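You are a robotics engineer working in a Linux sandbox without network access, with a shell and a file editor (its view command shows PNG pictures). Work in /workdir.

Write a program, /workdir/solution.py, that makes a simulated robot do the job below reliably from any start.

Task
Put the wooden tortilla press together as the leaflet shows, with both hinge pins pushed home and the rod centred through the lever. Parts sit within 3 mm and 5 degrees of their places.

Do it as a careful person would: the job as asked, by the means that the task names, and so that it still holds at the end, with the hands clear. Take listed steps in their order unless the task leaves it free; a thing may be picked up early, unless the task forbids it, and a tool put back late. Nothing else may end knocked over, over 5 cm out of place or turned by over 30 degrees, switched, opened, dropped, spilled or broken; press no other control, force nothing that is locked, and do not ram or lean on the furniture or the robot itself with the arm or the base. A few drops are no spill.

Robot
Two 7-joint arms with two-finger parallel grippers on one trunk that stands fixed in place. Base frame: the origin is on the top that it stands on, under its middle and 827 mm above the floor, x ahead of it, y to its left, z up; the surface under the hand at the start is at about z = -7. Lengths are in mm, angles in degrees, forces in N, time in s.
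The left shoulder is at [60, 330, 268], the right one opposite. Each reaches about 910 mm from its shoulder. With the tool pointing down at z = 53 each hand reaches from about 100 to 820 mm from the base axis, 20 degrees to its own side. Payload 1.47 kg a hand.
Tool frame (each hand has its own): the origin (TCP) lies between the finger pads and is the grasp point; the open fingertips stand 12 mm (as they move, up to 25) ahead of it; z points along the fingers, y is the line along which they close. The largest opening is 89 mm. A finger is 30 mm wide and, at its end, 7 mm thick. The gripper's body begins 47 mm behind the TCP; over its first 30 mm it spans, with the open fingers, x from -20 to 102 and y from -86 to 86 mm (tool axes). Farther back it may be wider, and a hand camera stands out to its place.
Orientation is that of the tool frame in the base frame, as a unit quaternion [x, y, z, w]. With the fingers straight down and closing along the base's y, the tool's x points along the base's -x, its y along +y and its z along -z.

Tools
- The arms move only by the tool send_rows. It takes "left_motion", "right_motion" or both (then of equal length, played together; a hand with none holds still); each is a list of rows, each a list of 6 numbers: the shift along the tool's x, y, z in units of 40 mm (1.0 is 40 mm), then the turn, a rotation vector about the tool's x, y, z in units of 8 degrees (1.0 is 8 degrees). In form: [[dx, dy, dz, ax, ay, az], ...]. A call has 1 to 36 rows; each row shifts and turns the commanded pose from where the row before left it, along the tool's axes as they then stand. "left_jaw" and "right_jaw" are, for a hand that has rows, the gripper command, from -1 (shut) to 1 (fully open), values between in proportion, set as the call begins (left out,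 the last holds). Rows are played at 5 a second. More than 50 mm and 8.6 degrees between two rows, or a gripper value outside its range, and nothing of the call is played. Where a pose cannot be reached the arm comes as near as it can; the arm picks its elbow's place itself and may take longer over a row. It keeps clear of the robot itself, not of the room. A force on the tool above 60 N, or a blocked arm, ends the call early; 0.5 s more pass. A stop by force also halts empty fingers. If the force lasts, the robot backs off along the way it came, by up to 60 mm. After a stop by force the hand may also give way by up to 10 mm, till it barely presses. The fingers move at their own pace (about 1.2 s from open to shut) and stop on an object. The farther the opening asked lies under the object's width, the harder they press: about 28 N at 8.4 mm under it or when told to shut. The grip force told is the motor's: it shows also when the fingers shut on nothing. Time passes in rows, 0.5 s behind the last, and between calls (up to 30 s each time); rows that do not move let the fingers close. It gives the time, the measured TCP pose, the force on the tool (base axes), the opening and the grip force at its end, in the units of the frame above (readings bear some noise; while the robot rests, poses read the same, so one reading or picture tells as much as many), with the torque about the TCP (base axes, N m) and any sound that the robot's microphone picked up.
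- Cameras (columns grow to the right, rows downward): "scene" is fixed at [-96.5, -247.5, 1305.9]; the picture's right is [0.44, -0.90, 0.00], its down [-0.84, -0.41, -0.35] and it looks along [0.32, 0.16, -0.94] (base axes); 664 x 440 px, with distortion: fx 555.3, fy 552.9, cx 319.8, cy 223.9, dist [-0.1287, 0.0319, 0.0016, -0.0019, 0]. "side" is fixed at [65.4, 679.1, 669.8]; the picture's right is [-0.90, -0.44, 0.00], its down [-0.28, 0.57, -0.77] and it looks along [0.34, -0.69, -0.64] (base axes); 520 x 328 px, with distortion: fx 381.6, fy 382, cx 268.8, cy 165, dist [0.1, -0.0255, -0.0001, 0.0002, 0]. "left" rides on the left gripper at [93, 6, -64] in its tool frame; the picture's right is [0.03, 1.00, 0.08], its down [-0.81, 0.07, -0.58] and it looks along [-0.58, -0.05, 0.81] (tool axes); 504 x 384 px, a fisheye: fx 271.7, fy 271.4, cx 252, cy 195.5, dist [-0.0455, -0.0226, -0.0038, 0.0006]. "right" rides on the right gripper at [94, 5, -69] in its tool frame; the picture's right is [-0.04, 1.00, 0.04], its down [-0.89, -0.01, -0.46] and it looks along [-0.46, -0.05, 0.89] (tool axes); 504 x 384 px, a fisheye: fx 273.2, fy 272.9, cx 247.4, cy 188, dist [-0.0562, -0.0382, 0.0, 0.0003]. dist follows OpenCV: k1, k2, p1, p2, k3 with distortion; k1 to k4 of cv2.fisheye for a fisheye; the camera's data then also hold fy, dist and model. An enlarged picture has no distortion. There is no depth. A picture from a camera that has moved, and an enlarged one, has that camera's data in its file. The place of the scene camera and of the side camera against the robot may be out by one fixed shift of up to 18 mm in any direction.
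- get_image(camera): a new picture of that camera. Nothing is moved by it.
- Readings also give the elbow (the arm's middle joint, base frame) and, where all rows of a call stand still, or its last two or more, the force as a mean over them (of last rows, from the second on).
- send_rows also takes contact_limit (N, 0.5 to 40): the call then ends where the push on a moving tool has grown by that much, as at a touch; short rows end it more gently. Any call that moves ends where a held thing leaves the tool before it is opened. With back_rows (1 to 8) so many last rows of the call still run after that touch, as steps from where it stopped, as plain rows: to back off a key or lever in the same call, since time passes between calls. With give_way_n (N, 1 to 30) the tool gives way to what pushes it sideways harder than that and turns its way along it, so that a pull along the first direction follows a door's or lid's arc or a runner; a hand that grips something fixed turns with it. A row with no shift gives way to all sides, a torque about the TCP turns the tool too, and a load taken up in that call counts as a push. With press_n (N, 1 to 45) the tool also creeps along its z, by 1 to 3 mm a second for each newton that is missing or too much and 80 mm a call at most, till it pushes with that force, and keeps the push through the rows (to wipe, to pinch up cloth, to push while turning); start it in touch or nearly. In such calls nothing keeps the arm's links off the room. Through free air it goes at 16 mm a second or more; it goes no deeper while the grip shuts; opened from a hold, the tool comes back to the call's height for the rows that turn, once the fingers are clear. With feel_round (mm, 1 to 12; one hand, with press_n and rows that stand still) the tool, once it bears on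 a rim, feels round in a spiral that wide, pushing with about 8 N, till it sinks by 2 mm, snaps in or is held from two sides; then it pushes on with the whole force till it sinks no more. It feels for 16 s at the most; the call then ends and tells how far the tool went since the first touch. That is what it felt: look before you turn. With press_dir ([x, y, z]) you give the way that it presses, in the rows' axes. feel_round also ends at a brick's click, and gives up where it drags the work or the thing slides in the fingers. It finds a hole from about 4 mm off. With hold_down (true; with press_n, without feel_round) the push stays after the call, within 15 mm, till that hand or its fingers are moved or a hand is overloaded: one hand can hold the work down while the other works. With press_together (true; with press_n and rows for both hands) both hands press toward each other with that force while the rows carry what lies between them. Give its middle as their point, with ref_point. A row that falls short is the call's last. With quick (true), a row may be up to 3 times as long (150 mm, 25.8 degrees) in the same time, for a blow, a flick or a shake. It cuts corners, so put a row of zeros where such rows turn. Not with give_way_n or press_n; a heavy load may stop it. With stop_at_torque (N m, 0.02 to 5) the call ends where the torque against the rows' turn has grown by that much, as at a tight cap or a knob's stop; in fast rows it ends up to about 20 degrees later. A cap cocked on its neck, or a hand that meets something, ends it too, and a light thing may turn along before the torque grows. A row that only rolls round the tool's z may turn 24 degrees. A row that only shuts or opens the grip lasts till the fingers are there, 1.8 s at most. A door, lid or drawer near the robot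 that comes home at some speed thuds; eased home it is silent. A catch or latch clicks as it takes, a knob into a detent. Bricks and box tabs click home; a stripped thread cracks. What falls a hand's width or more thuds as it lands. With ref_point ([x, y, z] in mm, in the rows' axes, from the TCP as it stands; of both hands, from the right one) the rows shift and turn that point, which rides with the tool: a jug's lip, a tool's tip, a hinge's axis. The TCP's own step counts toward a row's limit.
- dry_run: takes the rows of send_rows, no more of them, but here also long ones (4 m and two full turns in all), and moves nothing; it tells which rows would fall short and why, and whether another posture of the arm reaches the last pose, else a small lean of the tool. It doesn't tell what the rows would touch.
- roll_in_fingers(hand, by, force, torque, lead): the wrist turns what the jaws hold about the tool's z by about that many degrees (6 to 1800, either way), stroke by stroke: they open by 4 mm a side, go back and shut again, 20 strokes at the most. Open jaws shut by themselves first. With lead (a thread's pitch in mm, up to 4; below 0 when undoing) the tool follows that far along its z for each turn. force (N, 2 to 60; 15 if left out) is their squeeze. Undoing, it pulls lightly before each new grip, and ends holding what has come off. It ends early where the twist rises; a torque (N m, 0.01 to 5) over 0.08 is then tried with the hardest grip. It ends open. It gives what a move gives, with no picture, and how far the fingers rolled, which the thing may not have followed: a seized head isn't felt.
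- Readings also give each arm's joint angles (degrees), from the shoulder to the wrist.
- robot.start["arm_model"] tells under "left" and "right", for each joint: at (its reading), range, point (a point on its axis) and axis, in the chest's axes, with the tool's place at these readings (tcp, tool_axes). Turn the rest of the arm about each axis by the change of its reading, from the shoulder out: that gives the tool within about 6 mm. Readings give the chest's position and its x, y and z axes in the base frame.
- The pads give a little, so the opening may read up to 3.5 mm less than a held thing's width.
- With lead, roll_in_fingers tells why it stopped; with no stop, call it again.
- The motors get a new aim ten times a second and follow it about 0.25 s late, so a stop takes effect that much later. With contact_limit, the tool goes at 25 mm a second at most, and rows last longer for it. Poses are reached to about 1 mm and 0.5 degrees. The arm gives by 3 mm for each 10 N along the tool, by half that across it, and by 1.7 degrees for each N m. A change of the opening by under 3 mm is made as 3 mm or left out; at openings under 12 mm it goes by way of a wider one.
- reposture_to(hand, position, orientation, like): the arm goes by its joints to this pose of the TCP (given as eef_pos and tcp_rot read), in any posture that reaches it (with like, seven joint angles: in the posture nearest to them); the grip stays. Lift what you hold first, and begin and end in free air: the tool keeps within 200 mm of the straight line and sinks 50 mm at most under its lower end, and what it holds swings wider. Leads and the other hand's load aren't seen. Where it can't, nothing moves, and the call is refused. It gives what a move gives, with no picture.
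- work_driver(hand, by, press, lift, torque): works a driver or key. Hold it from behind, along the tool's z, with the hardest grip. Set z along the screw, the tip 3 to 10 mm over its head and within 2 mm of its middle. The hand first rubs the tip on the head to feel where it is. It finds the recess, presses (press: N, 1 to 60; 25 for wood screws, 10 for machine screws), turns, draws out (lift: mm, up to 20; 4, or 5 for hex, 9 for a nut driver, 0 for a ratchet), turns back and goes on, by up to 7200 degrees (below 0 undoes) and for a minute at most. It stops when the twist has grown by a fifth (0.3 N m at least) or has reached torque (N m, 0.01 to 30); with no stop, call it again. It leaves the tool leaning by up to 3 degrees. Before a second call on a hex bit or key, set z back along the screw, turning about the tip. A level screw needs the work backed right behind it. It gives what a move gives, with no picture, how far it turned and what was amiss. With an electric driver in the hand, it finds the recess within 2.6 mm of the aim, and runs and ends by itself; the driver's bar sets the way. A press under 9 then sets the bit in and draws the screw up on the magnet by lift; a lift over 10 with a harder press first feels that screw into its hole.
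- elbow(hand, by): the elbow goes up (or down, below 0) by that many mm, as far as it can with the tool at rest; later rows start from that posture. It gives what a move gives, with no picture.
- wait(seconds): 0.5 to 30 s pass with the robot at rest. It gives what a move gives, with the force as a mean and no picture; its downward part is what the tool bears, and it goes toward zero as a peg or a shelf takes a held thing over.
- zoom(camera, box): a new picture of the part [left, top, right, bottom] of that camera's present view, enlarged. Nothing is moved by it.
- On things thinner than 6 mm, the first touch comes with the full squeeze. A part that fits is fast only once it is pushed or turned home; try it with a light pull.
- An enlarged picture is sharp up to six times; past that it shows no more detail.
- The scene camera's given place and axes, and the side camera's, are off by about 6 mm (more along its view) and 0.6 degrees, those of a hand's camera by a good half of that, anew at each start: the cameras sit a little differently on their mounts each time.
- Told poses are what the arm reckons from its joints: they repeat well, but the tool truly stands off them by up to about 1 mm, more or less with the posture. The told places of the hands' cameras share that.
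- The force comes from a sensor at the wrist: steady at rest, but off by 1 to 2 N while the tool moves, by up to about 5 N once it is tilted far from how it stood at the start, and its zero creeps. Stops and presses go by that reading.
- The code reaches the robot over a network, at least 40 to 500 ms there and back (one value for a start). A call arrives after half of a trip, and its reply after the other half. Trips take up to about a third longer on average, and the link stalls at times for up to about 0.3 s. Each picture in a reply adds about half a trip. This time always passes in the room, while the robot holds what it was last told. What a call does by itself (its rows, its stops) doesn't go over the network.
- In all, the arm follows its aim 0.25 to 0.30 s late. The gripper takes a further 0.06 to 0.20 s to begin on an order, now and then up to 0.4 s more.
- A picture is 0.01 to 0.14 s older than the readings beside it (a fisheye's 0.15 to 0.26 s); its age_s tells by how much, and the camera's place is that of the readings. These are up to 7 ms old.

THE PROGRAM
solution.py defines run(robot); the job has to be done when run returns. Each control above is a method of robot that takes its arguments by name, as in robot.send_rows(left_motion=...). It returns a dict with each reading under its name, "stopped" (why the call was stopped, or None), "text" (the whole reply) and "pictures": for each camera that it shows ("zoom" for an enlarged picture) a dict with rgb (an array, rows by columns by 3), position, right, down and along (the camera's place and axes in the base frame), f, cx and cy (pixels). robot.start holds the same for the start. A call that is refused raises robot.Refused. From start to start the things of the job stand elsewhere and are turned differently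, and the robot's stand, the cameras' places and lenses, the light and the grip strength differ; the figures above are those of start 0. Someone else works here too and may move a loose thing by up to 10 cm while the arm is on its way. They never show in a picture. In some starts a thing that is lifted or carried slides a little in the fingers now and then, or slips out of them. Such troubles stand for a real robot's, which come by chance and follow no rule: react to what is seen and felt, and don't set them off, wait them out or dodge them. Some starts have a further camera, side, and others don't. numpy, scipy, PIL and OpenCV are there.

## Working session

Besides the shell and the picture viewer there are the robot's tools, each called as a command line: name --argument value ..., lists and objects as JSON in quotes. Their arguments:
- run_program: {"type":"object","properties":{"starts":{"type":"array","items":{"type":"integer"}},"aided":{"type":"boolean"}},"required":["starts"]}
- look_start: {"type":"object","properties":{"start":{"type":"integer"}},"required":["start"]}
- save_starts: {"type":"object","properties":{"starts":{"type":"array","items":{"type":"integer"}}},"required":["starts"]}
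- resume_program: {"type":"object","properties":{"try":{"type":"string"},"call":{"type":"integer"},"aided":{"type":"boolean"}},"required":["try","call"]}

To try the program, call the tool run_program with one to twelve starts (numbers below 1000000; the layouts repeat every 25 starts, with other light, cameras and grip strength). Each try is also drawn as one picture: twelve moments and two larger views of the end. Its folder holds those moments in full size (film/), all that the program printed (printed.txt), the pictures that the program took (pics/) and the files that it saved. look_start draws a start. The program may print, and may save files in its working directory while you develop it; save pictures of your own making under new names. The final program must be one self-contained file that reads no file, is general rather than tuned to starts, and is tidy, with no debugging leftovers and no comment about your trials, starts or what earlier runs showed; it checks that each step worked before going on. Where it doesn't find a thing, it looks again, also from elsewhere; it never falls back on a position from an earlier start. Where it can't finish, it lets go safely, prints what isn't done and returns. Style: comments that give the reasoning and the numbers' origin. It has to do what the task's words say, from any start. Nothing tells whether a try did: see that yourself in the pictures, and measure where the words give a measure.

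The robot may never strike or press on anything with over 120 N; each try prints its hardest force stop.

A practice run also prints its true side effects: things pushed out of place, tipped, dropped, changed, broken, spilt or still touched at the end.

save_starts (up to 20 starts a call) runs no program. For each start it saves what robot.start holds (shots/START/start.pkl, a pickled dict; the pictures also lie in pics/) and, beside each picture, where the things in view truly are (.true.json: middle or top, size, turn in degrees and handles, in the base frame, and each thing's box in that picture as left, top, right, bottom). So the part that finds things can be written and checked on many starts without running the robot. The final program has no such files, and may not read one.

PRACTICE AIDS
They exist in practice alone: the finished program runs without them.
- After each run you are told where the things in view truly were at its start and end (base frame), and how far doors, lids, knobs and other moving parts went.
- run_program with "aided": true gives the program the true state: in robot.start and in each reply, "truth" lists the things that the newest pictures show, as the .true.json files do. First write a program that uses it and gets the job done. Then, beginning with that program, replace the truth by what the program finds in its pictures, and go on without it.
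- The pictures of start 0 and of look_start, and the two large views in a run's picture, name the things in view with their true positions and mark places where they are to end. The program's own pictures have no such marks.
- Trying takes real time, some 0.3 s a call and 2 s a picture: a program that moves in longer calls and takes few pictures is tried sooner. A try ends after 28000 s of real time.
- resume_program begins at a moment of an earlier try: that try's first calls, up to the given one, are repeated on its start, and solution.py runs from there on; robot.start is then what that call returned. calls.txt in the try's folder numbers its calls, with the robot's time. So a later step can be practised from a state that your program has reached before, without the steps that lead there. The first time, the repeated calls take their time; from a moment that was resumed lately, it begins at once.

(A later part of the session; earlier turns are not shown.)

```bash
cd /workdir && cat src/f_hand.py src/g_plan.py
```

```text
# ---------------------------------------------------------------------------
# One hand: its moves and its camera
# ---------------------------------------------------------------------------

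class Trouble(Exception):
    """A step did not go as planned."""


class Hand:
    OPEN = 89.0

    def __init__(self, robot, name):
        start = robot.start
        self.robot, self.name = robot, name
        self.arm = Arm(start["arm_model"][name], pose(np.array(start["chest axes"]).T, start["chest position"]))
        self.shoulder = self.arm.points[0]
        self.read(start)
        self.aim = self.T
        self.lens = start["pictures"][name]
        self.mount = inv(self.T) @ camera_pose(self.lens)
        self.told_mounts = [self.mount]
        self.calibrated = False
        self.load = None  # the part in the fingers, with its pose in the tool frame
        x, y, z = self.mount[:3, 3]
        # Gripper body, cable box, wrist, camera and its bracket, each with about 4 mm to spare.
        self.body = np.array([box((-24, 35), 55, (-80, -45)), box((-37, 42), 55, (-160, -75)),
                              box((-59, -30), 22, (-122, -76)), box(48, 48, (-310, -150)),
                              box((x - 26, x + 25), (y - 26, y + 26), (z - 42, z + 9)),
                              box((30, x), (y - 22, y + 22), (-150, z - 20))])

    def read(self, reply):
        self.T = pose(Rotation.from_quat(reply[self.name + "_tcp_rot"]).as_matrix(), reply[self.name + "_eef_pos"])
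        self.q = np.array(reply[self.name + "_joint angles"])
        self.width = reply[self.name + "_width"]
        self.force = np.array(reply[self.name + "_ft_force"])
        self.stopped = reply.get("stopped")
        self.reply = reply  # dev

    def solids(self, T, width, load=None):
        solids = placed(T, np.r_[finger_boxes(width), self.body])
        return np.r_[solids, placed(T @ load.T, load.shape.boxes)] if load else solids

    def forearm(self, q):
        """Cubes that cover the wrist's knuckle and the forearm."""
        _, joints, _ = self.arm.forward(q)
        middles = np.linspace(joints[0, 5], joints[0, 3], 5)
        return placed(pose(), box(45, 45, 45) + middles[:, None])

    def swing(self, q, T):
        """Go by the joints to posture q, which has the tool at T."""
        note("  swing", self.name, T[:3, 3].round(), q.round(), "from", self.q.round(), self.reply["time_s"])  # dev
        self.read(self.robot.reposture_to(hand=self.name, position=T[:3, 3].tolist(), like=q.tolist(),
                                          orientation=Rotation.from_matrix(T[:3, :3]).as_quat().tolist()))
        self.aim = self.T if self.stopped else T

    def send(self, rows, **options):
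        self.read(self.robot.send_rows(**{self.name + "_motion": np.asarray(rows).tolist()}, **options))

    def glide(self, goal, speed=120.0, **options):
        """Move in a straight line at `speed` mm/s. A row lasts 0.2 s, its units are 40 mm and
        8 degrees, and it adds to the pose last commanded, not to the one reached."""
        whole = offset(self.aim, goal)
        count = int(np.clip(np.ceil(max(np.linalg.norm(whole[:3]) / (0.2 * speed),
                                        np.linalg.norm(whole[3:]) / 5)), 1, 36))
        poses = [nudge(whole * k / count) for k in range(count + 1)]
        self.send([offset(a, b) / [40, 40, 40, 8, 8, 8] for a, b in zip(poses, poses[1:])], **options)
        gone = offset(self.aim, self.T)[:3] @ whole[:3] / max(whole[:3] @ whole[:3], 1e-6)
        self.aim = self.aim @ nudge(whole * gone) if self.stopped else goal
        note("  glide", whole.round(1), "err", offset(goal, self.T).round(2), "F", self.force, "w", self.width, self.stopped and self.stopped[26:70], self.reply["time_s"])  # dev

    def jaws(self, width):
        self.send([[0] * 6], **{self.name + "_jaw": float(np.clip(2 * width / self.OPEN - 1, -1, 1))})
        note("  jaws", round(width, 1), self.width, self.reply[self.name + "_grip_force"], self.force, self.reply["time_s"])  # dev

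    def rest(self):
        self.read(self.robot.wait(seconds=0.5))

    def window(self, T, point, radius):
        """The box of the fisheye picture that shows a ball round a point, with the tool at T,
        and the share of it that is within the frame."""
        p = carry(inv(T @ self.mount), point)
        if p[2] < 30:
            return None, 0.0
        half = min(radius / p[2], 0.6)
        lens = self.lens
        K = np.array([[lens["f"], 0, lens["cx"]], [0, lens["fy"], lens["cy"]], [0, 0, 1]])
        corners = p[:2] / p[2] + half * np.array([[[-1.0, -1], [1, -1], [-1, 1], [1, 1]]])
        u, v = np.sort(cv2.fisheye.distortPoints(corners, K, np.array(lens["dist"], float))[0], axis=0).T
        wanted = np.array([[u[1], v[1]], [u[2], v[2]]])
        within = np.clip(wanted, 0, lens["rgb"].shape[1::-1])
        return within.ravel().tolist(), np.diff(within, axis=0).prod() / max(np.diff(wanted, axis=0).prod(), 1)

    def zoom(self, point, radius):
        frame, share = self.window(self.T, point, radius)
        if share < 0.3:
            return None
        picture = self.robot.zoom(camera=self.name, box=frame)["pictures"]["zoom"]
        self.told_mounts.append(inv(self.T) @ camera_pose(picture))
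        return picture

    def views(self, point, radius):
        """A list with an enlarged view of a ball round a point; empty if that is out of sight."""
        picture = self.zoom(point, radius)
        if picture is None:
            return []
        # The camera's pose is told with more digits than the tool's, so it gives the tool's.
        told = np.mean(self.told_mounts, 0)
        tool = camera_pose(picture) @ inv(pose(Rotation.from_matrix(told[:3, :3]).as_matrix(), told[:3, 3]))
        near = [gripper_in_sight(tool, self.width)] + ([self.load.at(tool @ self.load.T)] if self.load else [])
        return [View(picture, tool @ self.mount, near)]

    def calibrate(self):
        """The camera's told place is up to 9 mm out; the open fingers show where it really is."""
        pictures = [self.zoom(carry(self.T, (0, side * 47, 0)), 33) for side in (-1, 1)]
        views = [View(p, self.mount) for p in pictures if p]
        outline = open_finger_outline(88.7)
        T = fit(outline, pose(), views, freedom(pose(), self.mount, (2.5, 2.5, 5), 0.3), tolerance=0.25).T
        T, score, _ = fit(outline, T, views, freedom(pose(), self.mount, (0.5, 0.5, 1), 1), tolerance=0.2,
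                          search=False)
        note("calibrate", self.name, round(score, 2), offset(self.mount, inv(T) @ self.mount))  # dev
        if score > 0.6:
            self.mount, self.calibrated = inv(T) @ self.mount, True


# ---------------------------------------------------------------------------
# Planning: where parts belong, how to hold them, and how the hand gets there
# ---------------------------------------------------------------------------

# A part's place in the base's frame; it goes in along its own axis `way`, by `depth` mm.
Seat = namedtuple("Seat", "kind T way depth")
Grasp = namedtuple("Grasp", "T width cost")  # the tool in the part's frame
# Where to let go of a part, and the stretch (in its frame) along which it goes there.
Goal = namedtuple("Goal", "T run seat")
Move = namedtuple("Move", "cost hand part grasp opening goal")

ROUND = ("pin", "rod")
STEEPEST = 62  # leaning more, the cable box would touch the table
HEADROOM = 135  # the finished press stands 114 mm above the table


def leaflet_steps(s):
    """The leaflet's steps 2 to 7 (step 1 is the base, which lies ready)."""
    def pair(kind, x, y, z, way, depth):
        return [Seat(kind, shift(side * x * s, y * s, z * s) @ turn(Z, 90 + 90 * side), way, depth * s)
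                for side in (-1, 1)]

    def single(kind, y, z, way, depth):
        return pair(kind, 0, y, z, way, depth)[:1]

    return {"short posts in the wide-set mortises": pair("short post", 68, 110.5, 21, -Z, 18),
            "plate between the short posts": single("plate", 20.9, 38, -Z, 30),
            "hinge pins pushed home": pair("pin", 64.4, 110.5, 28.3, X, 48.4),
            "tall posts in the close-set mortises": pair("tall post", 22.75, -112, 43, -Z, 18),
            "lever between the tall posts": single("lever", -2, 72, -Z, 28),
            "rod centred through the lever": single("rod", -112, 72.2, X, 79.8)}


def symmetries(kind):
    """Turns of a part that leave it looking the same."""
    flips = (0,) if kind in ("base", "plate", "lever", "pin") else (0, 180)
    rolls = range(-60, 61, 15) if kind in ROUND else (0,)
    return [turn(Z, flip) @ turn(X, roll) for flip in flips for roll in rolls]


def nearest_form(kind, wanted, T):
    """Of the poses that look the same as `wanted`, the one nearest to T."""
    best = max((wanted @ S for S in symmetries(kind)), key=lambda P: np.trace(P[:3, :3].T @ T[:3, :3]))
    return best @ turn(X, offset(best, T)[3]) if kind in ROUND else best


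def grasps(part):
    """Ways to pinch a part as it lies, with the fingertips clear of what it lies on."""
    boxes, up = part.shape.boxes, part.T[2, :3]
    face, yaws, rolls, full, limits = boxes[0].copy(), (0, 180), (0,), 600, []
    if part.kind in ROUND:
        # A cylinder touches the pads along a line, which has to lie 2.5 mm inside them.
        face, rolls, full = face + [[3, 0, 0], [0, 0, 0]], range(-30, 31, 15), 70
        face[:, 2] = -2.5, 2.5
    if part.kind == "pin":
        # The pads end short of the head's inner face, so it goes home in one push.
        spots, limits = [(face[1, 0] - 12, 0, 3)], [(-X, 1.5 - face[1, 0])]
    elif part.kind == "rod":
        # Between the cradles to begin with; by its last 12 mm to push it through.
        face[1, 0] -= 3
        spots = [(side * x, 0, 4) for side in (-1, 1) for x in (6, 20, 0.7 * boxes[0, 1, 0] + 16.9)]
    elif part.kind == "plate":
        face = boxes[2]
        spots, limits = [face.mean(0)], [(Z, face[0, 2] + 2.5)]
    elif part.kind == "lever":
        spots, yaws, limits = [(0, y, 0) for y in (0, -25, 25)], (90, 270), [(Z, face[0, 2] + 2.5)]
    else:
        heights = np.arange(face[1, 2] - 12, face[0, 2] + 15, -22)
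        spots, yaws, limits = [(0, 0, z) for z in heights], (0, 90, 180, 270), [(Z, face[0, 2] + 4)]
    floor = extent(placed(pose(), boxes), up)[0]
    for spot, yaw, roll, pitch in itertools.product(np.array(spots), yaws, rolls, range(-180, 180, 15)):
        G = turn(X, roll) @ turn(Z, yaw) @ DOWN @ turn(Y, pitch)
        if lean(part.T @ G) > STEEPEST:
            continue
        across = 0 if yaw % 180 else 1
        width = face[1, across] - face[0, across]
        x, y, z = G[:3, :3].T
        tip = spot + 11 * z
        for normal, least in 3 * ([(up, floor + min(2.5, 0.12 * width))] + limits):
            short = least - (tip @ normal - 15.3 * abs(x @ normal) - (width / 2 + 12) * abs(y @ normal))
            way = unit(normal - (normal @ y) * y)
            tip = tip + way * max(short, 0) / max(way @ normal, 0.1)
        G[:3, 3] = tip - fingertip(width) * z
        touching = np.stack(np.meshgrid(*(np.linspace(*face[:, i], 1 if i == across else 40) for i in range(3))), -1)
        on_pad = (np.abs((touching - tip) @ x) < 15) & (np.abs((touching - tip) @ z + 19.5) < 19.5)
        share = on_pad.mean() * np.diff(face, axis=0).prod() / width / full
        if share > 0.3:
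            yield Grasp(G, width, 2 * max(0, 1 - share) + np.linalg.norm(spot - spots[0]) / 100 * (part.kind != "rod"))


class Bench:
    """What is known of the table and the things on it, and the planning that needs it."""

    def __init__(self, hands):
        self.hands = hands
        self.table, self.scale, self.shapes = 0.0, 1.0, make_shapes(1.0)
        self.fixed, self.press, self.loose = [], [], []  # press: the base, then what is mounted
        # The robot's own mast and the round columns of its arms.
        self.trunk = placed(pose(), np.array([box(32, 32, (0, 900)), box(62, 62, (0, 40))] + [
            box(x, y, (0, 330)) + (*hand.shoulder[:2], 0) for hand in hands for x, y in ((66, 40), (40, 66))]))

    @property
    def base(self):
        return self.press[0]

    def things(self, without=()):
        return [t for t in self.fixed + self.press + self.loose if t not in without]

    def solids(self, without=()):
        table = placed(shift(z=self.table), np.array([box((-100, 1100), 500, (-40, 0))]))
        return np.concatenate([table, self.trunk] + [t.solids() for t in self.things(without)])

    def aloft(self, hand, T, load=None):
        """The pose straight above T at which the hand and its load pass over everything."""
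        return raised(T, self.table + HEADROOM - extent(hand.solids(T, 30, load))[0])

    def posture(self, hand, path, obstacles):
        """The first posture for a path of tool poses and its cost, if the forearm has room."""
        postures, cost = hand.arm.solve(path, hand.q)
        if postures is None or min(clearance(hand.forearm(q), obstacles) for q in postures) < 3:
            return None, np.inf
        return postures[0], cost

    def room(self, hand, path, width, obstacles):
        """How wide the fingers may open along a path near things, and the cost of the squeeze."""
        best = np.inf, None
        for spare, cost in ((16, 0), (8, 0.5)):
            solids = np.concatenate([hand.solids(T, w) for T in path for w in (width, width + spare)])
            if cost < best[0] and clearance(solids, obstacles, 1) > 0.3:
                solids[:, 0, 2] += 7  # so that the top below the fingertips does not count
                beside = clearance(solids, obstacles, 8)
                if beside > 1.2:
                    best = min(best, (cost + (8 - beside) ** 2 / 40, width + spare))
        return best

    def visit(self, hand, part, grasp, path, obstacles):
        """The cost of coming down onto a path of a part's poses, and the opening to use there."""
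        path = [T @ grasp.T for T in path]
        cost, opening = self.room(hand, path, grasp.width, obstacles)
        if opening is not None:
            above = self.aloft(hand, path[0], part.at(inv(grasp.T)))
            cost += self.posture(hand, [above] + path, obstacles)[1]
        return cost, opening

    def seat_goals(self, seats, part, grasp):
        """The ways in which a part in this grasp can go into one of the seats, with their costs."""
        for seat in seats:
            home = self.base.T @ seat.T
            engaged = self.engaged(part, seat)
            for T in [nearest_form(part.kind, home, part.T)] if engaged else [home @ S for S in symmetries(part.kind)]:
                way = -seat.way if part.kind == "rod" and grasp.T[0, 3] > 0 else seat.way
                run = (T[:3, 3] - part.T[:3, 3]) @ T[:3, :3] @ way if engaged else seat.depth + 8
                # Pads that would meet the post leave the last of the way to a second grasp.
                mouth = extent(placed(pose(), part.shape.boxes), way)[1] - seat.depth
                short = extent(placed(grasp.T, finger_boxes(grasp.width)[:1]), way)[1] + 1.4 - mouth
                if part.kind not in ROUND or short <= 0:
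                    if engaged or part.kind != "rod":  # too weak a hold to carry it by
                        yield 0, Goal(T, run * way, seat)
                elif run - short > 36 and grasp.cost < 0.8:
                    yield 2.5, Goal(T @ pose(at=-(short + 2) * way), (run - short - 2) * way, seat)

    def misfit(self, part, seat):
        """How far a part is from a seat: along the way in, across it, and in degrees."""
        step = offset(nearest_form(part.kind, self.base.T @ seat.T, part.T), part.T)
        along = step[:3] @ seat.way
        return abs(along), np.linalg.norm(step[:3] - along * seat.way), np.linalg.norm(step[3:])

    def engaged(self, part, seat):
        along, across, twist = self.misfit(part, seat)
        return along < seat.depth - 4 and across < 5 and twist < 10

    def plan(self, part, goals, without=(), bound=np.inf):
        """The cheapest move of a part to one of `goals(part, grasp)`, or None."""
        obstacles = self.solids([part, *without])
        options = [(grasp.cost + cost + (lean(part.T @ grasp.T) / 40) ** 2 + (lean(goal.T @ grasp.T) / 40) ** 2,
                    index, grasp, goal)
                   for index, grasp in enumerate(grasps(part)) for cost, goal in goals(part, grasp)
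                   if lean(goal.T @ grasp.T) < STEEPEST]
        best, picks = None, {}
        for (cost, index, grasp, goal), hand in itertools.product(sorted(options, key=lambda o: o[0]), self.hands):
            if cost > bound - 1:  # hardly any pair of visits costs less than 1
                break
            if (index, hand) not in picks:
                snug = clearance(hand.solids(part.T @ grasp.T, grasp.width + 12), part.solids(), 3) < 2
                picks[index, hand] = (np.inf, None) if snug else self.visit(hand, part, grasp, [part.T], obstacles)
            total, opening = picks[index, hand]
            if cost + total < bound:
                total += cost + self.visit(hand, part, grasp, way_in(goal), obstacles)[0]
                if total < bound:
                    best, bound = Move(total, hand, part, grasp, opening, goal), total
        return best

    def route(self, hand, start, end, splits=3):
        """Postures to pass so that the swing from one posture to another meets nothing."""
        count = int(np.abs(end - start).max() / 8) + 2
        path = hand.arm.forward(np.linspace(start, end, count))[0]
        obstacles = self.solids()
        gaps = [clearance(hand.solids(T, hand.width, hand.load), obstacles, 15) for T in path]
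        lows = [extent(hand.solids(T, hand.width, hand.load))[0] for T in path]
        blocked = min(gaps) < min(gaps[0], gaps[-1]) - 3
        if not blocked and min(lows) > min(lows[0], lows[-1]) - 12 and count < 14:
            return [end]
        if not splits:
            if min(gaps) < 3:
                raise Trouble("no free way for the arm")
            return [end]
        middle = (start + end) / 2
        T = hand.arm.forward(middle)[0][0]
        T = raised(T, max(0, (lows[0] + lows[-1]) / 2 - extent(hand.solids(T, hand.width, hand.load))[0]))
        if blocked:  # the only tall things stand far ahead of the arms or right between them
            T = shift(np.clip(330 - T[0, 3], -40, 40), 0, 30) @ T
        (moved,), (reached,) = hand.arm.toward(middle[None], T, 15)
        middle = moved if reached and moved[3] < 162 else middle
        return self.route(hand, start, middle, splits - 1) + self.route(hand, middle, end, splits - 1)

    def viewpoint(self, hand, points, radius, liked, eyes, others, slant=30):
        """A posture and tool pose, near the `liked` pose, from which the camera sees most of the
        points, and sees them from another side than the earlier `eyes` did."""
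        target = (points.min(0) + points.max(0)) / 2
        heading = np.degrees(np.arctan2(-liked[0, 1], liked[1, 1]))
        stances = [liked] + [turn(Z, heading + yaw) @ DOWN @ turn(Y, pitch)
                             for yaw in (0, -40, 40, -90, 90, 180) for pitch in (0, 20)]
        options = [liked]
        for stance, u, v in itertools.product(stances, (-0.4, -0.2, 0, 0.2, 0.4), (-0.45, -0.15, 0.15)):
            T = self.aloft(hand, stance, hand.load)
            camera = T @ hand.mount
            ray = camera[:3, :3] @ unit(np.array([u, v, 1]))
            if ray[2] < -0.5:
                distance = max((target[2] - camera[2, 3]) / ray[2], radius / 0.55)
                options.append(pose(at=target - distance * ray - camera[:3, 3]) @ T)

        def merit(T):
            eye = (T @ hand.mount)[:3, 3]
            near = [gripper_in_sight(T, hand.width)] + ([hand.load.at(T @ hand.load.T)] if hand.load else [])
            seen = (1 - hidden(points, eye, near + others).mean()) * hand.window(T, target, radius)[1]
            apart = min([35] + [angle(eye - target, e - target) for e in eyes]) / 35
            distance, twist = gap(liked, T)
            return seen * (1 + apart) - (max(0, angle(eye - target, Z) - slant) / 35) ** 2 - distance / 1500 - twist / 250

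        obstacles = self.solids()
        for T in sorted(options, key=merit, reverse=True):
            if clearance(hand.solids(T, hand.width, hand.load), obstacles, 16) > 15:
                q, cost = self.posture(hand, [T], obstacles)
                if cost < 4:
                    return q, T
        raise Trouble("no place to look from")


def way_in(goal):
    """A part's poses from the start of its run to where it is let go."""
    return [goal.T @ pose(at=-share * goal.run) for share in (1, 0.5, 0)]
```

```bash
cd /workdir && cat src/h_job.py dev/hooks.py dev/aided.py dev/base.py
```

```text
# ---------------------------------------------------------------------------
# The job
# ---------------------------------------------------------------------------

FOUND = 0.4  # a shape that is there scores 0.4 to 0.9, one that is not under 0.2


class Job:
    def __init__(self, robot):
        self.robot = robot
        self.hands = [Hand(robot, name) for name in HANDS]
        self.bench = Bench(self.hands)
        self.hand = None  # the one at work; the other is parked

    # -- getting about ------------------------------------------------------

    def swing(self, hand, q, T):
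        if gap(hand.T, T)[0] < 3 and np.abs(q - hand.q).max() < 10 and gap(hand.T, T)[1] < 1:
            return
        for posture in self.bench.route(hand, hand.q, q)[:-1]:
            hand.swing(posture, hand.arm.forward(posture)[0][0])
        hand.swing(q, T)

    def go(self, hand, path):
        """Swing to the first pose of a path, in a posture that suits the rest of it."""
        q, _ = self.bench.posture(hand, path, self.bench.solids())
        if q is None:
            raise Trouble("out of reach")
        self.swing(hand, q, path[0])

    def use(self, hand):
        """Let one hand have the table to itself: the other waits out to its side."""
        if hand is not self.hand:
            other = next(h for h in self.hands if h is not hand)
            side = np.sign(other.shoulder[1])
            self.go(other, [shift(100, side * 740, 250) @ turn(Z, 180) @ DOWN])
            self.hand = hand

    def rise(self):
        above = self.bench.aloft(self.hand, self.hand.T, self.hand.load)
        if above[2, 3] > self.hand.T[2, 3] + 3:
            self.hand.glide(above)

    # -- looking ------------------------------------------------------------

    def look(self, points, radius, count, liked, without, earlier=(), slant=30):
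        """Views of some points from `count` well-spaced places."""
        hand, views = self.hand, list(earlier)
        for _ in range(count):
            self.swing(hand, *self.bench.viewpoint(hand, points, radius, liked, [v.T[:3, 3] for v in views],
                                                   self.bench.things(without), slant))
            hand.rest()
            if not hand.calibrated and hand.width > 88:
                hand.calibrate()
            views += hand.views((points.min(0) + points.max(0)) / 2, radius)
        return views

    def refit(self, part, views, doubt=3.0, on_press=False):
        """Correct a loose part's pose from views; gives the fit's score."""
        length = np.ptp(part.shape.boxes, axis=(0, 1)).max()
        spread = freedom(part.T, pose(), doubt * np.array([1, 1, 0.6]), doubt * np.array([30, 30, 60]) / length)
        found = fit(part.shape, part.T, views, spread, self.bench.things([part]))
        note("refit", part.kind, len(views), round(found.score, 2), offset(part.T, found.T))  # dev
        show("refit", views, [part.at(found.T)], self.bench.things([part]))  # dev
        if found.score > FOUND:
            part.T = upright(found.T) if part.kind in ROUND else found.T
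        return found.score

    def refit_press(self, views, about, doubt=3.0):
        """Correct the pose of the base, and all that is mounted on it, from views."""
        bench = self.bench
        T = bench.base.T
        found = fit(Group(bench.press), T, views, freedom(T, pose(), (doubt, doubt, 0.8), (0, 0, doubt / 3)),
                    bench.things(bench.press), carry(inv(T), about), most=450)
        note("refit press", len(views), round(found.score, 2), offset(T, found.T))  # dev
        show("press", views, [Thing("g", Group(bench.press), found.T)], bench.things(bench.press))  # dev
        if found.score > FOUND:
            for thing in bench.press:
                thing.T = found.T @ inv(T) @ thing.T
        return found.score

    def refit_load(self):
        """See how the part sits in the fingers; the pads leave it three ways to slide."""
        hand = self.hand
        load, hand.load = hand.load, None
        lines = load.shape.outline(carry(inv(load.T), hand.mount[:3, 3]))
        points = carry(hand.T @ load.T, lines[:, :3])
        middle = carry(hand.T, (45, 0, 25)) if load.kind in ("plate", "lever") else (points.min(0) + points.max(0)) / 2
        views = hand.views(middle, np.linalg.norm(points - middle, axis=1).max() + 8)
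        if load.kind == "lever":
            views += hand.views(carry(hand.T, (-50, 0, 10)), 50)
        hand.load = load
        for view in views:
            view.T, view.near = hand.mount, [gripper_in_sight(pose(), hand.width + 1)]
        # One view tells distance poorly, so the pose from the grasp stands unless the part has slid.
        found = fit(load.shape, load.T, views, freedom(load.T, pose(), (2, 0.4, 2), (0.5, 3, 0.7), 4),
                    about=carry(inv(load.T), (0, 0, 15)), tolerance=0.4, most=500)
        note("in hand free", round(found.score, 2), round(found.size, 3), offset(pose(at=(0, 0, 15)), found.T @ inv(load.T) @ pose(at=(0, 0, 15))))  # dev
        found = fit(load.shape, load.T, views, freedom(load.T, pose(), (0.3, 0.2, 0.3), 0.15, 2),
                    about=carry(inv(load.T), (0, 0, 15)), tolerance=0.5, most=200)
        note("in hand", load.kind, round(found.score, 2), offset(pose(at=(0, 0, 15)), found.T @ inv(load.T) @ pose(at=(0, 0, 15))))  # dev
        show("hand", views, [load.at(found.T)], [])  # dev
        if found.score > FOUND:
            load.T = found.T
        return found.score

    def inspect(self, part, liked, earlier=()):
        points, radius = landmarks([part])
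        return self.look(points, radius, 2, liked, [part], earlier)

    # -- handling -----------------------------------------------------------

    def take(self, move):
        bench, hand, part, grasp = self.bench, move.hand, move.part, move.grasp
        self.use(hand)
        planned = part.T
        views = self.inspect(part, bench.aloft(hand, part.T @ grasp.T))
        if self.refit(part, views) < FOUND:
            raise Lost(part)
        if max(gap(nearest_form(part.kind, planned, part.T), part.T)) > 4:
            raise Trouble("the part lies otherwise than thought")
        pick = part.T @ grasp.T
        self.go(hand, [bench.aloft(hand, pick, part.at(inv(grasp.T))), pick])
        over = extent(part.solids())[1] + 12 - extent(placed(pick, finger_boxes(move.opening)))[0]
        hand.glide(raised(pick, over), **{hand.name + "_jaw": 2 * move.opening / hand.OPEN - 1})
        hand.rest()
        last = hand.views(carry(pick, (0, 0, 15)), 55)
        if self.refit(part, views + last, 1.0) < FOUND or self.refit(part.at(part.T), last, 0.3) < FOUND / 2:
            raise Lost(part)
        pick = part.T @ grasp.T
        hand.glide(raised(pick, over - 7))
        hand.glide(pick, 25, contact_limit=8)
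        if hand.stopped:
            raise Trouble("the fingers met something")
        hand.jaws(0)
        if not -5 < hand.width - grasp.width < 2:
            hand.jaws(move.opening)
            raise Lost(part)
        hand.load = part.at(nudge(offset(hand.T, pick) * [1, 0, 1, 0, 1, 0]) @ inv(grasp.T))
        bench.loose.remove(part)

    def deliver(self, move):
        bench, hand, part, goal = self.bench, self.hand, move.part, move.goal
        on_base = inv(bench.base.T) @ goal.T
        mouth = carry(goal.T, seat_mouth(goal, part))
        if not bench.engaged(part, goal.seat):
            self.rise()
            path = [T @ inv(hand.load.T) for T in way_in(goal)]
            above = bench.aloft(hand, path[0], hand.load)
            points, radius = landmarks(bench.press, mouth, 110 if part.kind == "plate" else 60)
            views = self.look(points, radius, 2, above, bench.press)
            if self.refit_press(views, mouth) < FOUND:
                raise Trouble("base not found")
            goal = goal._replace(T=bench.base.T @ on_base)
            path = [T @ inv(hand.load.T) for T in way_in(goal)]
            self.go(hand, [bench.aloft(hand, path[0], hand.load)] + path)
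            hand.glide(path[0])
            hand.rest()
            self.refit_load()
            if part.kind != "plate":
                self.refit_press(views + hand.views(mouth, 60), mouth, 1.0)
            goal = goal._replace(T=bench.base.T @ on_base)
            hand.glide(goal.T @ pose(at=5 * unit(goal.run) - goal.run) @ inv(hand.load.T))
        end = goal.T @ pose(at=(1.5 if part.kind != "rod" else 0) * unit(goal.run)) @ inv(hand.load.T)
        if part.kind in ROUND:
            a = hand.aim
            for k in range(1, 9):
                hand.glide(a @ nudge(offset(a, end) * k * 2.5 / gap(a, end)[0]), 6)
                if np.linalg.norm(hand.force) > 5:
                    self.refit_press(hand.views(mouth, 40), mouth, 1.0)
                    raise SystemExit
        for limit in (4, 6, 10, 15):
            hand.glide(end, 8, contact_limit=limit)
            if gap(hand.T, end)[0] < 3 or not hand.stopped:
                break
        self.refit_load()
        part.T = hand.T @ hand.load.T
        note("pushed", np.array(bench.misfit(part, goal.seat)))  # dev
        hand.jaws(move.grasp.width + 10)
        hand.load = None
        bench.loose.append(part)
        self.rise()
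        points, radius = landmarks([part])
        views = self.look(points, max(radius, 70), 2, hand.T, [part])
        self.refit_press(views, mouth)
        self.refit(part, views)
        note("seen", part.kind, np.array(bench.misfit(part, goal.seat)))  # dev

    def step(self, seats):
        bench = self.bench
        for _ in range(5):
            parts = [t for t in bench.loose if t.kind == seats[0].kind]
            for part, seat in itertools.product(parts, list(seats)):
                if np.all(np.array(bench.misfit(part, seat)) < (1.5, 1.5, 3)):
                    seats[:] = [s for s in seats if s is not seat]
                    bench.loose.remove(part)
                    bench.press.append(part)
            if not seats:
                return
            moves = [bench.plan(part, lambda p, g: bench.seat_goals(seats, p, g)) for part in parts if part in bench.loose]
            move = min(filter(None, moves), key=lambda m: m.cost)
            note("MOVE", move.part.kind, move.hand.name, round(move.cost, 2), (move.part.T @ move.grasp.T)[:3, 3], "lean", round(lean(move.part.T @ move.grasp.T)), round(lean(move.goal.T @ move.grasp.T)), move.grasp.T[:3, 3], move.grasp.T[:3, 0], move.opening)  # dev
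            try:
                self.take(move)
                self.deliver(move)
            except Trouble as trouble:
                note("TROUBLE", repr(trouble))  # dev
                self.rise()
                self.survey()
        raise Trouble("too many attempts")

    def work(self):
        self.survey()
        for name, seats in leaflet_steps(self.bench.scale).items():
            self.step(seats)


class Lost(Trouble):
    pass


def upright(T):
    """The pose of a round part, rolled about its axis so that its z points upward."""
    return T @ turn(X, np.degrees(np.arctan2(-T[2, 1], T[2, 2])))


def landmarks(things, near=None, within=np.inf):
    """Some points on things' edges as seen from above, and the radius of a ball round them."""
    T = things[0].T
    points = carry(T, Group(things).outline(carry(inv(T), T[:3, 3] + 500 * Z))[:, :3])
    if near is not None:
        points = points[np.linalg.norm(points - near, axis=1) < within]
    points = points[::max(1, len(points) // 60)]
    return points, np.linalg.norm(points - (points.min(0) + points.max(0)) / 2, axis=1).max() + 25


def seat_mouth(goal, part):
    """The point of a part, in its own frame, that has to fit closely."""
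    boxes = part.shape.boxes
    if part.kind == "plate":
        return boxes[1].mean(0)
    if part.kind == "lever":
        return np.array([0, boxes[0, 0, 1] + 13, 0])
    way = unit(goal.run)
    return way * (extent(placed(pose(), boxes), way)[1] + 8) - goal.run


def run(robot):
    Job(robot).work()


# ---- dev hooks ----
import os, pickle, time, traceback
np.set_printoptions(suppress=True, linewidth=200, precision=2)
_t0 = time.time(); _n = [0]
def note(*a):
    with open('log.txt', 'a') as f: print(f'{time.time()-_t0:4.0f}', *a, file=f)
def show(tag, views, things, others):
    ims = []
    for v in views:
        im = (255*(v.rgb/255.)**0.7).astype('u1')
        for t in things:
            L = carry(t.T, t.shape.outline(carry(inv(t.T), v.T[:3, 3]))[:, :3]); L = L[v.shows(L, others)]
            u = np.round(v.pixels(L)).astype(int); im[u[:, 1], u[:, 0]] = (0, 255, 0)
        ims.append(cv2.resize(im, (504, 504)))
    _n[0] += 1
    pickle.dump(dict(tag=tag,views=[dict(rgb=cv2.imencode('.png',v.rgb)[1],T=v.T,f=v.f,c=v.centre,near=[(t.kind,t.shape.boxes,t.T) for t in v.near]) for v in views[-4:]],things=[(t.kind,t.T) for t in things],others=[(t.kind,t.T) for t in others],scale=_job[0].bench.scale),open(f'f{_n[0]:03d}.pkl','wb'))
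    if ims: cv2.imwrite(f'f{_n[0]:03d}_{tag}.jpg', np.hstack(ims[-4:])[..., ::-1], [cv2.IMWRITE_JPEG_QUALITY, 90]); note('   pic', _n[0])
_run = run; _job = []; _init = Job.__init__
def _init2(self, robot): _job.append(self); _init(self, robot)
Job.__init__ = _init2
def run(robot):
    try: _run(robot)
    except BaseException:
        note(traceback.format_exc()); raise SystemExit('crash, see log')
KIND={'press base':'base','short hinge post':'short post','tall lever post':'tall post','hinge pin':'pin','pressing plate':'plate','press lever':'lever','lever rod':'rod','tortilla press board':'board','tortilla press leaflet':'leaflet'}
def from_truth(b,tr):
    s=[t for t in tr if 'board' in t['name']][0]['size'][0]/780;b.scale=s;b.shapes=make_shapes(s)
    level=[t for t in tr if 'base' in t['name']][0]['centre'][2]-15*s;b.table=level-10*s
    first=not b.press;b.loose=[];b.fixed=[]
    for t in tr:
        k=KIND.get(t['name'])
        if not k: continue
        T=pose(at=t['centre'])@turn(Z,t['yaw']+180*(k=='pin'))@turn(Y,6*(k=='pin'))
        if k=='board': T[2,3]=level
        if k=='leaflet': T[2,3]=b.table;T=T@shift(y=-96.5)@turn(X,63)
        th=Thing(k,b.shapes[k],T)
        if k in('board','leaflet'): b.fixed.append(th)
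        elif k=='base':
            if first: b.press.append(th)
        elif not any(p.kind==k and gap(p.T,T)[0]<8 for p in b.press): b.loose.append(th)
def _survey(self):
    from_truth(self.bench,self.robot.get_image(camera='scene')['truth'] if self.bench.press else self.robot.start['truth'])
Job.survey=_survey
import pickle,sys,json,glob,time,os
os.environ['OMP_NUM_THREADS']='1';os.environ['OPENBLAS_NUM_THREADS']='1'
sys.path.insert(0,'/workdir');from mont import mont
for f in sorted(glob.glob('/workdir/src/[a-y]_*.py')): exec(compile(open(f).read(),f,'exec'))
np.set_printoptions(suppress=True,linewidth=170,precision=2)
I4=np.eye(4)
def readT(r,h): return pose(Rotation.from_quat(r[h+'_tcp_rot']).as_matrix(),r[h+'_eef_pos'])
KIND={'press base':'base','short hinge post':'short post','tall lever post':'tall post','hinge pin':'pin','pressing plate':'plate','press lever':'lever','lever rod':'rod','tortilla press board':'board','tortilla press leaflet':'leaflet'}
def load(st,verbose=False):
    D=pickle.load(open(f'/workdir/runs/010_start{st}/data.pkl','rb'));d=D['data'];out=[]
    for h in HANDS:
        E=[e for e in d if e['h']==h]
        Ms=[inv(readT(e['read'],h))@camera_pose(e['pic']) for e in E]
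        M0=Ms[0]@nudge(np.mean([offset(Ms[0],M) for M in Ms],0))
        F=[View(e['pic'],M0) for e in E if e['tag']=='finger']
        T,sc,_=fit(open_finger_outline(88.7),I4,F,freedom(I4,M0,[2.5,2.5,5],[.3,.3,.3]),tolerance=.25)
        T,sc,_=fit(open_finger_outline(88.7),T,F,freedom(I4,M0,[.5,.5,1],[1,1,1]),tolerance=.2,search=False)
        M=inv(T)@M0
        if verbose: print(st,h,offset(M0,M),round(sc,2))
        for e in E:
            tool=camera_pose(e['pic'])@inv(M0);v=View(e['pic'],tool@M,[gripper_in_sight(tool,88.7)]);v.tag=e['tag'];v.h=h;out.append(v)
    truth=json.load(open(f'/workdir/shots/{st}/pics/000_scene.true.json'))['things']
    return out,truth
def overlay(v,things,others=(),k=1):
    im=cv2.resize((255*(v.rgb/255.)**0.75).astype('u1'),None,fx=k,fy=k,interpolation=cv2.INTER_CUBIC)
    for t in things:
        L=carry(t.T,t.shape.outline(carry(inv(t.T),v.T[:3,3]))[:,:3]);L=L[v.shows(L,[o for o in others if o is not t])]
        for u in np.round((v.pixels(L)+.5)*k-.5).astype(int): im[u[1],u[0]]=(0,255,0)
    return im
def loadf(run,n):
    D=pickle.load(open(f'/workdir/runs/{run}/f{n:03d}.pkl','rb'));SH=make_shapes(D['scale']);V=[]
    for v in D['views']:
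        V.append(View(dict(rgb=cv2.imdecode(v['rgb'],1),f=v['f'],cx=v['c'][0]+.5,cy=v['c'][1]+.5),v['T'],[Thing(k,Blocks(b),T) for k,b,T in v['near']]))
    mk=lambda L:[Thing(k,SH.get(k,SH['base']),T) for k,T in L]
    return V,mk(D['things']),mk(D['others']),D['scale']
```

```bash
cd /workdir && ls runs | tr '\n' ' ' && cat runs/015_start7/log.txt | tail -40 | cut -c1-220; cat runs/015_start7/printed.txt | tail -30; ls runs/015_start7
```

```text
002_start4 003_start4 004_start4 005_start3 005_start4 005_start9 006_start0 006_start3 006_start4 006_start9 007_start0 007_start3 007_start4 009_start9 010_start0 010_start1 010_start10 010_start11 010_start2 010_start3 010_start4 010_start5 010_start6 010_start7 010_start8 010_start9 011_start0 011_start10 012_start10 013_start0 013_start10 014_start0 014_start10 015_start0 015_start10 015_start7  326   glide [ 2.6  0.  21.6  0.   0.   0. ] err [ 0.07  0.29 -0.03 -0.16  0.2   0.1 ] F [-0.3  0.1  0.5] w 33.3 None 212.6
 329   jaws 0 17.2 27.4 [-0.6  0.   0.7] 214.1
 332   glide [ -14.8    0.3 -124.8   -0.2    0.2    0.1] err [0.26 0.89 0.37 0.   0.   0.  ] F [-0.5 -0.1 -0.1] w 17.2 None 216.2
 332   swing right [460. -41. 168.] [ 34.   7.   0. 119.   4.  53.  22.] from [ 48.  23.   0.  99.   7.  56. 108.] 216.2
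 336   swing right [ 432. -190.  157.] [ 20.  -8.   0. 139.   0.  50. -65.] from [ 31.   7.   4. 118.   3.  53.  22.] 219.1
 343   swing right [ 337. -122.  157.] [ 37. -18.   0. 148.   0.  50. -49.] from [ 23.  -8.  -2. 139.  -0.  50. -64.] 223.0
 350 refit press 2 0.84 [-0.05  0.36 -0.42  0.    0.   -0.18]
 351    pic 36
 351   swing right [ 432. -191.  157.] [ 20.  -8.   0. 139.   0.  50. -65.] from [ 36. -18.   1. 148.   0.  50. -49.] 226.8
 357   glide [-0.3  0.  91.7  0.   0.   0. ] err [ 0.26  0.34 -0.72  0.01 -0.04  0.14] F [-0.1 -0.1  0.2] w 17.2 None 231.6
 359 in hand free 0.84 1.01 [ 0.17  0.16  0.14 -0.02  0.43 -0.64]
 359 in hand pin 0.85 [ 0.11 -0.09  0.09  0.    0.   -0.12]
 359    pic 37
 361 refit press 3 0.85 [ 0.06  0.08 -0.05  0.    0.    0.01]
 361    pic 38
 363   glide [ 4.8  0.2 -0.  -0.  -0.   0.1] err [ 0.21 -0.16 -0.48  0.01 -0.03 -0.05] F [ 0.2 -0.3  0.1] w 17.2 None 234.8
 365   glide [ 2.5 -0.   0.  -0.   0.  -0. ] err [-0.65  0.3  -0.29  0.01 -0.03  0.03] F [-0.1 -0.1  0.3] w 17.2 None 236.1
 367   glide [ 2.5 -0.   0.  -0.   0.   0. ] err [ 0.16  0.22 -0.38  0.01 -0.03 -0.05] F [0.1 0.  0.6] w 17.2 None 237.4
 370   glide [ 2.5 -0.   0.  -0.   0.   0. ] err [-1.4   0.64 -0.49  0.01 -0.03  0.03] F [-0.2 -3.3  1.6] w 17.2 None 238.8
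 374   glide [ 2.5 -0.   0.  -0.   0.  -0. ] err [-2.31  0.5  -0.99  0.01 -0.03  0.19] F [-0.3 -4.5  1.7] w 17.2 None 240.2
 377   glide [ 2.5 -0.   0.  -0.   0.  -0. ] err [-2.89  0.64 -0.59  0.   -0.2   0.19] F [ 0.  -5.3  1.5] w 17.2 None 241.5
 378 refit press 1 0.58 [-1.77  0.36  0.1   0.    0.    0.14]
 378    pic 39
 378 Traceback (most recent call last):
  File "solution.py", line 1253, in run
    try: _run(robot)
         ~~~~^^^^^^^
  File "solution.py", line 1229, in run
    Job(robot).work()
    ~~~~~~~~~~~~~~~^^
  File "solution.py", line 1195, in work
    self.step(seats)
    ~~~~~~~~~^^^^^^^
  File "solution.py", line 1185, in step
    self.deliver(move)
    ~~~~~~~~~~~~^^^^^^
  File "solution.py", line 1151, in deliver
    raise SystemExit
SystemExit

crash, see log
calls.txt
f001.pkl
f001_refit.jpg
f002.pkl
f002_refit.jpg
f003.pkl
f003_refit.jpg
f004.pkl
f004_press.jpg
f005.pkl
f005_hand.jpg
f006.pkl
f006_press.jpg
f007.pkl
f007_hand.jpg
f008.pkl
f008_press.jpg
f009.pkl
f009_refit.jpg
f010.pkl
f010_refit.jpg
f011.pkl
f011_refit.jpg
f012.pkl
f012_refit.jpg
f013.pkl
f013_press.jpg
f014.pkl
f014_hand.jpg
f015.pkl
f015_press.jpg
f016.pkl
f016_hand.jpg
f017.pkl
f017_press.jpg
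f018.pkl
f018_refit.jpg
f019.pkl
f019_refit.jpg
f020.pkl
f020_refit.jpg
f021.pkl
f021_refit.jpg
f022.pkl
f022_press.jpg
f023.pkl
f023_hand.jpg
f024.pkl
f024_hand.jpg
f025.pkl
f025_press.jpg
f026.pkl
f026_refit.jpg
f027.pkl
f027_refit.jpg
f028.pkl
f028_refit.jpg
f029.pkl
f029_refit.jpg
f030.pkl
f030_hand.jpg
f031.pkl
f031_press.jpg
f032.pkl
f032_refit.jpg
f033.pkl
f033_refit.jpg
f034.pkl
f034_refit.jpg
f035.pkl
f035_refit.jpg
f036.pkl
f036_press.jpg
f037.pkl
f037_hand.jpg
f038.pkl
f038_press.jpg
f039.pkl
f039_press.jpg
film
film.png
log.txt
pics
printed.txt
solution.py
```

```bash
cd /workdir && cat runs/015_start0/log.txt | cut -c1-220 | head -80; cat shots/0/pics/000_scene.true.json | head -c 3500
```

```text
   1 MOVE short post left 0.86 [511.   -56.    53.02] lean 0 0 [-0.   -0.   26.02] [-0. -1. -0.] 39.753846153846155
   1   swing right [ 358. -572.  313.] [   7.  -29.  -36.  125.  -20.   76. -111.] from [  83.  -45.  -57.  124.  -37.   85. -141.] 0.0
   4   swing right [ 100. -740.  250.] [-68. -12. -15. 126.  -3.  66. -82.] from [   7.  -29.  -36.  125.  -20.   76. -111.] 2.8
   7   swing left [456. -13. 243.] [ 39.  10.   2. 102.   0.  68. -74.] from [  37.   -8.    4.  113.    0.   75. -139.] 0.0
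   9   swing left [511. -56. 153.] [41. 28.  0. 92. -0. 60. -9.] from [ 36.  10.   4. 103.  -0.  68. -74.] 7.6
  14 calibrate left 0.98 [-0.17 -2.98 -0.95 -0.09  0.23  0.22]
  15   swing left [440.  14. 157.] [ 39.  -1.   0. 137.   9.  24. -19.] from [ 40.  28.   0.  92.   0.  60. -10.] 10.8
  19 refit short post 2 0.78 [-0.42 -1.42  2.26  0.1   0.44  0.44]
  19    pic 1
  19   swing left [512. -57. 178.] [40. 27.  0. 90.  0. 64. -9.] from [ 37.  -1.   2. 137.  10.  24. -19.] 14.7
  23   glide [ 0.2 -0.7 88.4  0.   0.   0. ] err [-0.07 -0.48 -0.38  0.09 -0.12  0.14] F [-0.2  0.1  0.3] w 39.7 None 18.3
  25 refit short post 3 0.83 [ 0.02 -0.03  0.2  -0.01 -0.11  0.03]
  25    pic 2
  25 refit short post 1 0.8 [ 0.    0.06  0.02 -0.03 -0.03 -0.  ]
  25    pic 3
  26   glide [ 0.  -0.   6.8  0.1  0.  -0. ] err [-0.   -0.31 -0.08 -0.07 -0.23  0.17] F [-0.5  0.2 -0.4] w 39.7 None 20.7
  28   glide [ 0.  -0.2 27.4  0.   0.   0. ] err [ 0.19 -0.54  0.38 -0.07 -0.23  0.17] F [-0.6  0.3  0.3] w 39.1 None 22.6
  31   jaws 0 23.6 27.9 [-0.5  0.1  0.2] 24.0
  34   glide [   0.1    0.2 -122.4   -0.1   -0.2    0.2] err [-0.52  0.46  0.91 -0.05 -0.1  -0.  ] F [-0.3  0.  -0.6] w 23.6 None 25.9
  35   swing left [480. -63. 178.] [ 36.  23.   8.  95.  -3.  62. -71.] from [40. 27.  1. 89. -0. 64. -9.] 25.9
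  39   swing left [447. -69. 178.] [  33.   19.   15.  101.   -6.   60. -133.] from [ 35.  23.  10.  95.  -4.  63. -70.] 28.2
  46   swing left [539.  42. 178.] [   7.   39.   30.   74.   -8.   89. -147.] from [  30.   20.   18.  101.   -7.   60. -132.] 31.4
  52 refit press 2 0.87 [ 0.17  0.73 -0.5   0.    0.    0.12]
  52    pic 4
  52   swing left [448. -69. 178.] [  33.   19.   15.  101.   -6.   60. -133.] from [   7.   39.   31.   74.   -8.   89. -147.] 34.5
  58   glide [ 0.4  0.  87.9  0.   0.   0. ] err [-0.31 -0.18 -0.26  0.11  0.11 -0.13] F [-0.7  0.1  0. ] w 23.6 None 37.6
  61 in hand free 0.81 0.987 [0.28 0.11 0.92 0.   0.82 0.21]
  61 in hand short post 0.76 [ 0.29  0.13  0.39 -0.   -0.01  0.02]
  61    pic 5
  64 refit press 3 0.88 [ 0.04  0.03 -0.16  0.    0.   -0.04]
  64    pic 6
  66   glide [-0.3 -0.2  4.8  0.   0.   0. ] err [ 0.38  0.24  0.07 -0.    0.11 -0.14] F [-0.5  0.1  0. ] w 23.6 None 40.3
  69   glide [ 0.1  0.  22.3  0.   0.   0. ] err [  0.08  -0.05 -22.15  -0.     0.11  -0.14] F [-0.4  0.1  0.6] w 23.6 d): the force on the tool changed by as much 41.5
  72   glide [ 0.1  0.  22.1  0.   0.   0. ] err [  0.07  -0.25 -22.15  -0.     0.11  -0.14] F [-0.3  0.4  1.1] w 23.6 d): the force on the tool changed by as much 42.9
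  75   glide [ 0.1  0.  22.1  0.   0.   0. ] err [ -0.36  -0.72 -22.14  -0.     0.11  -0.14] F [-0.4  0.1  1.1] w 23.6 d): the force on the tool changed by as much 44.6
  81   glide [ 0.1  0.  22.1  0.   0.   0. ] err [ -0.24  -0.43 -22.05   0.11   0.11  -0.14] F [-0.7  0.   0.5] w 23.6 d): the force on the tool changed by as much 46.7
  82 in hand free 0.75 0.99 [ 0.02  0.05  0.44 -0.07  0.9   0.07]
  82 in hand short post 0.75 [ 0.07  0.06  0.12 -0.    0.03  0.01]
  82    pic 7
  82 pushed [20.42  0.42  0.22]
  84   jaws 33.8 34.1 0.1 [-0.8 -0.1  0. ] 48.2
  85   glide [ -0.4  -0.5 -68.4  -0.    0.1  -0.1] err [ 0.4  -0.12  0.25  0.11 -0.   -0.  ] F [-0.4 -0.2  0.1] w 34.1 None 49.5
  88   swing left [543. -67. 157.] [  23.   58.   30.   43.  -12.   98. -139.] from [  30.   22.   18.  103.   -8.   57. -132.] 50.9
  92 refit press 2 0.81 [ 0.26  0.01 -0.37  0.    0.    0.16]
  92    pic 8
  92 refit short post 2 0.28 [-0.48  7.88  0.03 -0.03 -0.41 -0.47]
  92    pic 9
  92 seen short post [20.79  0.49  0.17]
  93 MOVE short post left 0.69 [448.62 -69.41  84.56] lean 0 0 [-0.   -0.   26.02] [-0. -1. -0.] 39.753846153846155
  93   swing left [449. -69. 153.] [  33.   21.   15.  103.   -6.   57. -133.] from [  24.   58.   30.   43.  -12.   98. -139.] 54.5
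  98   swing left [543. -67. 157.] [  23.   58.   30.   43.  -12.   98. -139.] from [  31.   21.   16.  103.   -7.   57. -132.] 58.8
 102 refit short post 2 0.3 [-0.63  6.62  0.76 -1.61 -0.01 -0.52]
 102    pic 10
 102 TROUBLE Lost(<<run_path>.Thing object at 0x7fbf9dd77bb0>)
 103 MOVE short post left 0.7 [439.   -68.    74.02] lean 0 0 [-0.   -0.   26.02] [-0. -1. -0.] 39.753846153846155
 103   swing left [439. -68. 153.] [  33.   20.   15.  105.   -6.   56. -132.] from [  23.   58.   30.   44.  -12.   98. -139.] 62.4
 108   swing left [535. -65. 157.] [  22.   55.   30.   50.  -11.   95. -139.] from [  31.   20.   17.  105.   -7.   56. -132.] 66.8
 113 refit short post 2 0.56 [ 0.59 -0.31  2.6  -2.66 -1.36 -0.42]
 113    pic 11
 113   swing left [440. -68. 178.] [  32.   19.   15.  101.   -2.   61. -136.] from [  22.   55.   30.   50.  -12.   95. -139.] 70.4
 115   glide [-3.   1.6 65.3  0.   0.   0. ] err [-0.12 -0.47 -0.13 -0.02  0.17 -0.1 ] F [-0.6 -0.4 -0.2] w 40.0 None 73.8
 118 refit short post 3 0.46 [ 0.06 -0.09  0.1  -0.24 -0.08  0.04]
 118    pic 12
 118 refit short post 1 0.31 [ 0.    0.01  0.   -0.    0.01 -0.  ]
 118    pic 13
 119   glide [-0.3  0.1  6.9  0.1  0.2 -0. ] err [ 0.03 -0.16 -0.23 -0.1  -0.07 -0.06] F [-0.7  0.2  0.4] w 40.0 None 76.2
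 120   glide [-1.5  0.7 29.4  0.   0.   0. ] err [ 0.39 -0.27  0.42 -0.1  -0.07 -0.06] F [-0.4 -0.2 -0.3] w 40.0 None 78.1
 123   jaws 0 23.6 27.8 [-0.7  0.4  0.1] 79.6
 126   glide [   5.5   -2.6 -101.4   -0.1   -0.1   -0.1] err [ 0.23  0.39 -0.1   0.    0.    0.  ] F [-0.3  0.  -0.7] w 23.6 None 81.2
 126   swing left [448. -69. 178.] [  33.   20.   15.  101.   -6.   60. -133.] from [  29.   19.   18.  101.   -4.   61. -135.] 81.2
 132   swing left [540.  43. 178.] [   7.   39.   30.   74.   -8.   89. -147.] from [  30.   20.   18.  101.   -7.   60. -132.] 83.5
 140 refit press 2 0.87 [-0.02  0.05  0.05  0.    0.   -0.09]
 140    pic 14
 140   swing left [448. -69. 178.] [  33.   20.   15.  101.   -6.   60. -133.] from [   7.   39.   30.   74.   -8.   89. -147.] 86.5
 145   glide [ 0.1  0.  88.4  0.   0.   0. ] err [-0.15 -0.26  0.32  0.    0.19 -0.1 ] F [-0.2 -0.1 -0.3] w 23.6 None 89.7
 148 in hand free 0.56 1.004 [ 1.61  0.16  2.01 -0.1  -0.08  0.12]
 148 in hand short post 0.23 [ 0.02  0.04  0.03 -0.01  0.    0.  ]
 148    pic 15
 150 refit press 3 0.87 [-0.1  -0.01  0.08  0.    0.   -0.03]
 150    pic 16
{"time_s": 0.0, "things": [{"name": "press base", "centre": [342.0, 4.0, 18.0], "size": [178.0, 267.0, 30.0], "yaw": -93.0, "tilt": 0, "foot_top_z": [3.0, 33.0], "box": [246, 161, 361, 283]}, {"name": "short hinge post", "centre": [293.0, -333.0, 27.0], "size": [24.0, 34.0, 48.0], "yaw": -133.0, "tilt": 0, "foot_top_z": [3.0, 51.0], "box": [414, 284, 432, 301]}, {"name": "tall lever post", "centre": [190.0, -150.0, 49.0], "size": [20.0, 34.0, 91.0], "yaw": -149.0, "tilt": 0, "foot_top_z": [3.0, 94.0], "box": [327, 287, 343, 304]}, {"name": "hinge pin", "centre": [373.0, 351.0, 10.0], "size": [65.0, 18.0, 18.0], "yaw": -23.0, "tilt": 11, "foot_top_z": [-3.0, 24.0],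 "box": [183, 148, 204, 166]}, {"name": "short hinge post", "centre": [511.0, -56.0, 27.0], "size": [24.0, 34.0, 48.0], "yaw": 40.0, "tilt": 0, "foot_top_z": [3.0, 51.0], "box": [348, 165, 363, 181]}, {"name": "tall lever post", "centre": [433.0, -362.0, 49.0], "size": [20.0, 34.0, 91.0], "yaw": 95.0, "tilt": 0, "foot_top_z": [3.0, 94.0], "box": [448, 233, 467, 258]}, {"name": "hinge pin", "centre": [425.0, -227.0, 10.0], "size": [65.0, 18.0, 18.0], "yaw": -131.0, "tilt": 11, "foot_top_z": [-3.0, 24.0], "box": [395, 221, 411, 244]}, {"name": "pressing plate", "centre": [290.0, 215.0, 26.0], "size": [158.0, 207.0, 46.0], "yaw": 83.0, "tilt": 0, "foot_top_z": [3.0, 49.0], "box": [178, 157, 269, 248]}, {"name": "press lever", "centre": [340.0, -137.0, 14.0], "size": [23.0, 245.0, 22.0], "yaw": 88.0, "tilt": 0, "foot_top_z": [3.0, 25.0], "box": [329, 201, 382, 288]}, {"name": "lever rod", "centre": [211.0, -267.0, 17.0], "size": [93.0, 8.0, 8.0], "yaw": 87.0, "tilt": 15, "foot_top_z": [12.0, 22.0], "box": [365, 303, 401, 324]}, {"name": "tortilla press board", "centre": [352.0, 3.0, 6.0], "size": [772.0, 327.0, 25.0], "yaw": -93.0, "tilt": 0, "foot_top_z": [-7.0, 18.0], "box": [147, 110, 470, 348]}, {"name": "tortilla press leaflet", "centre": [689.0, -62.0, 126.0], "size": [420.0, 193.0, 265.0], "yaw": -98.0, "tilt": 0, "foot_top_z": [-7.0, 259.0], "box": [314, 14, 488, 194]}]}
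```

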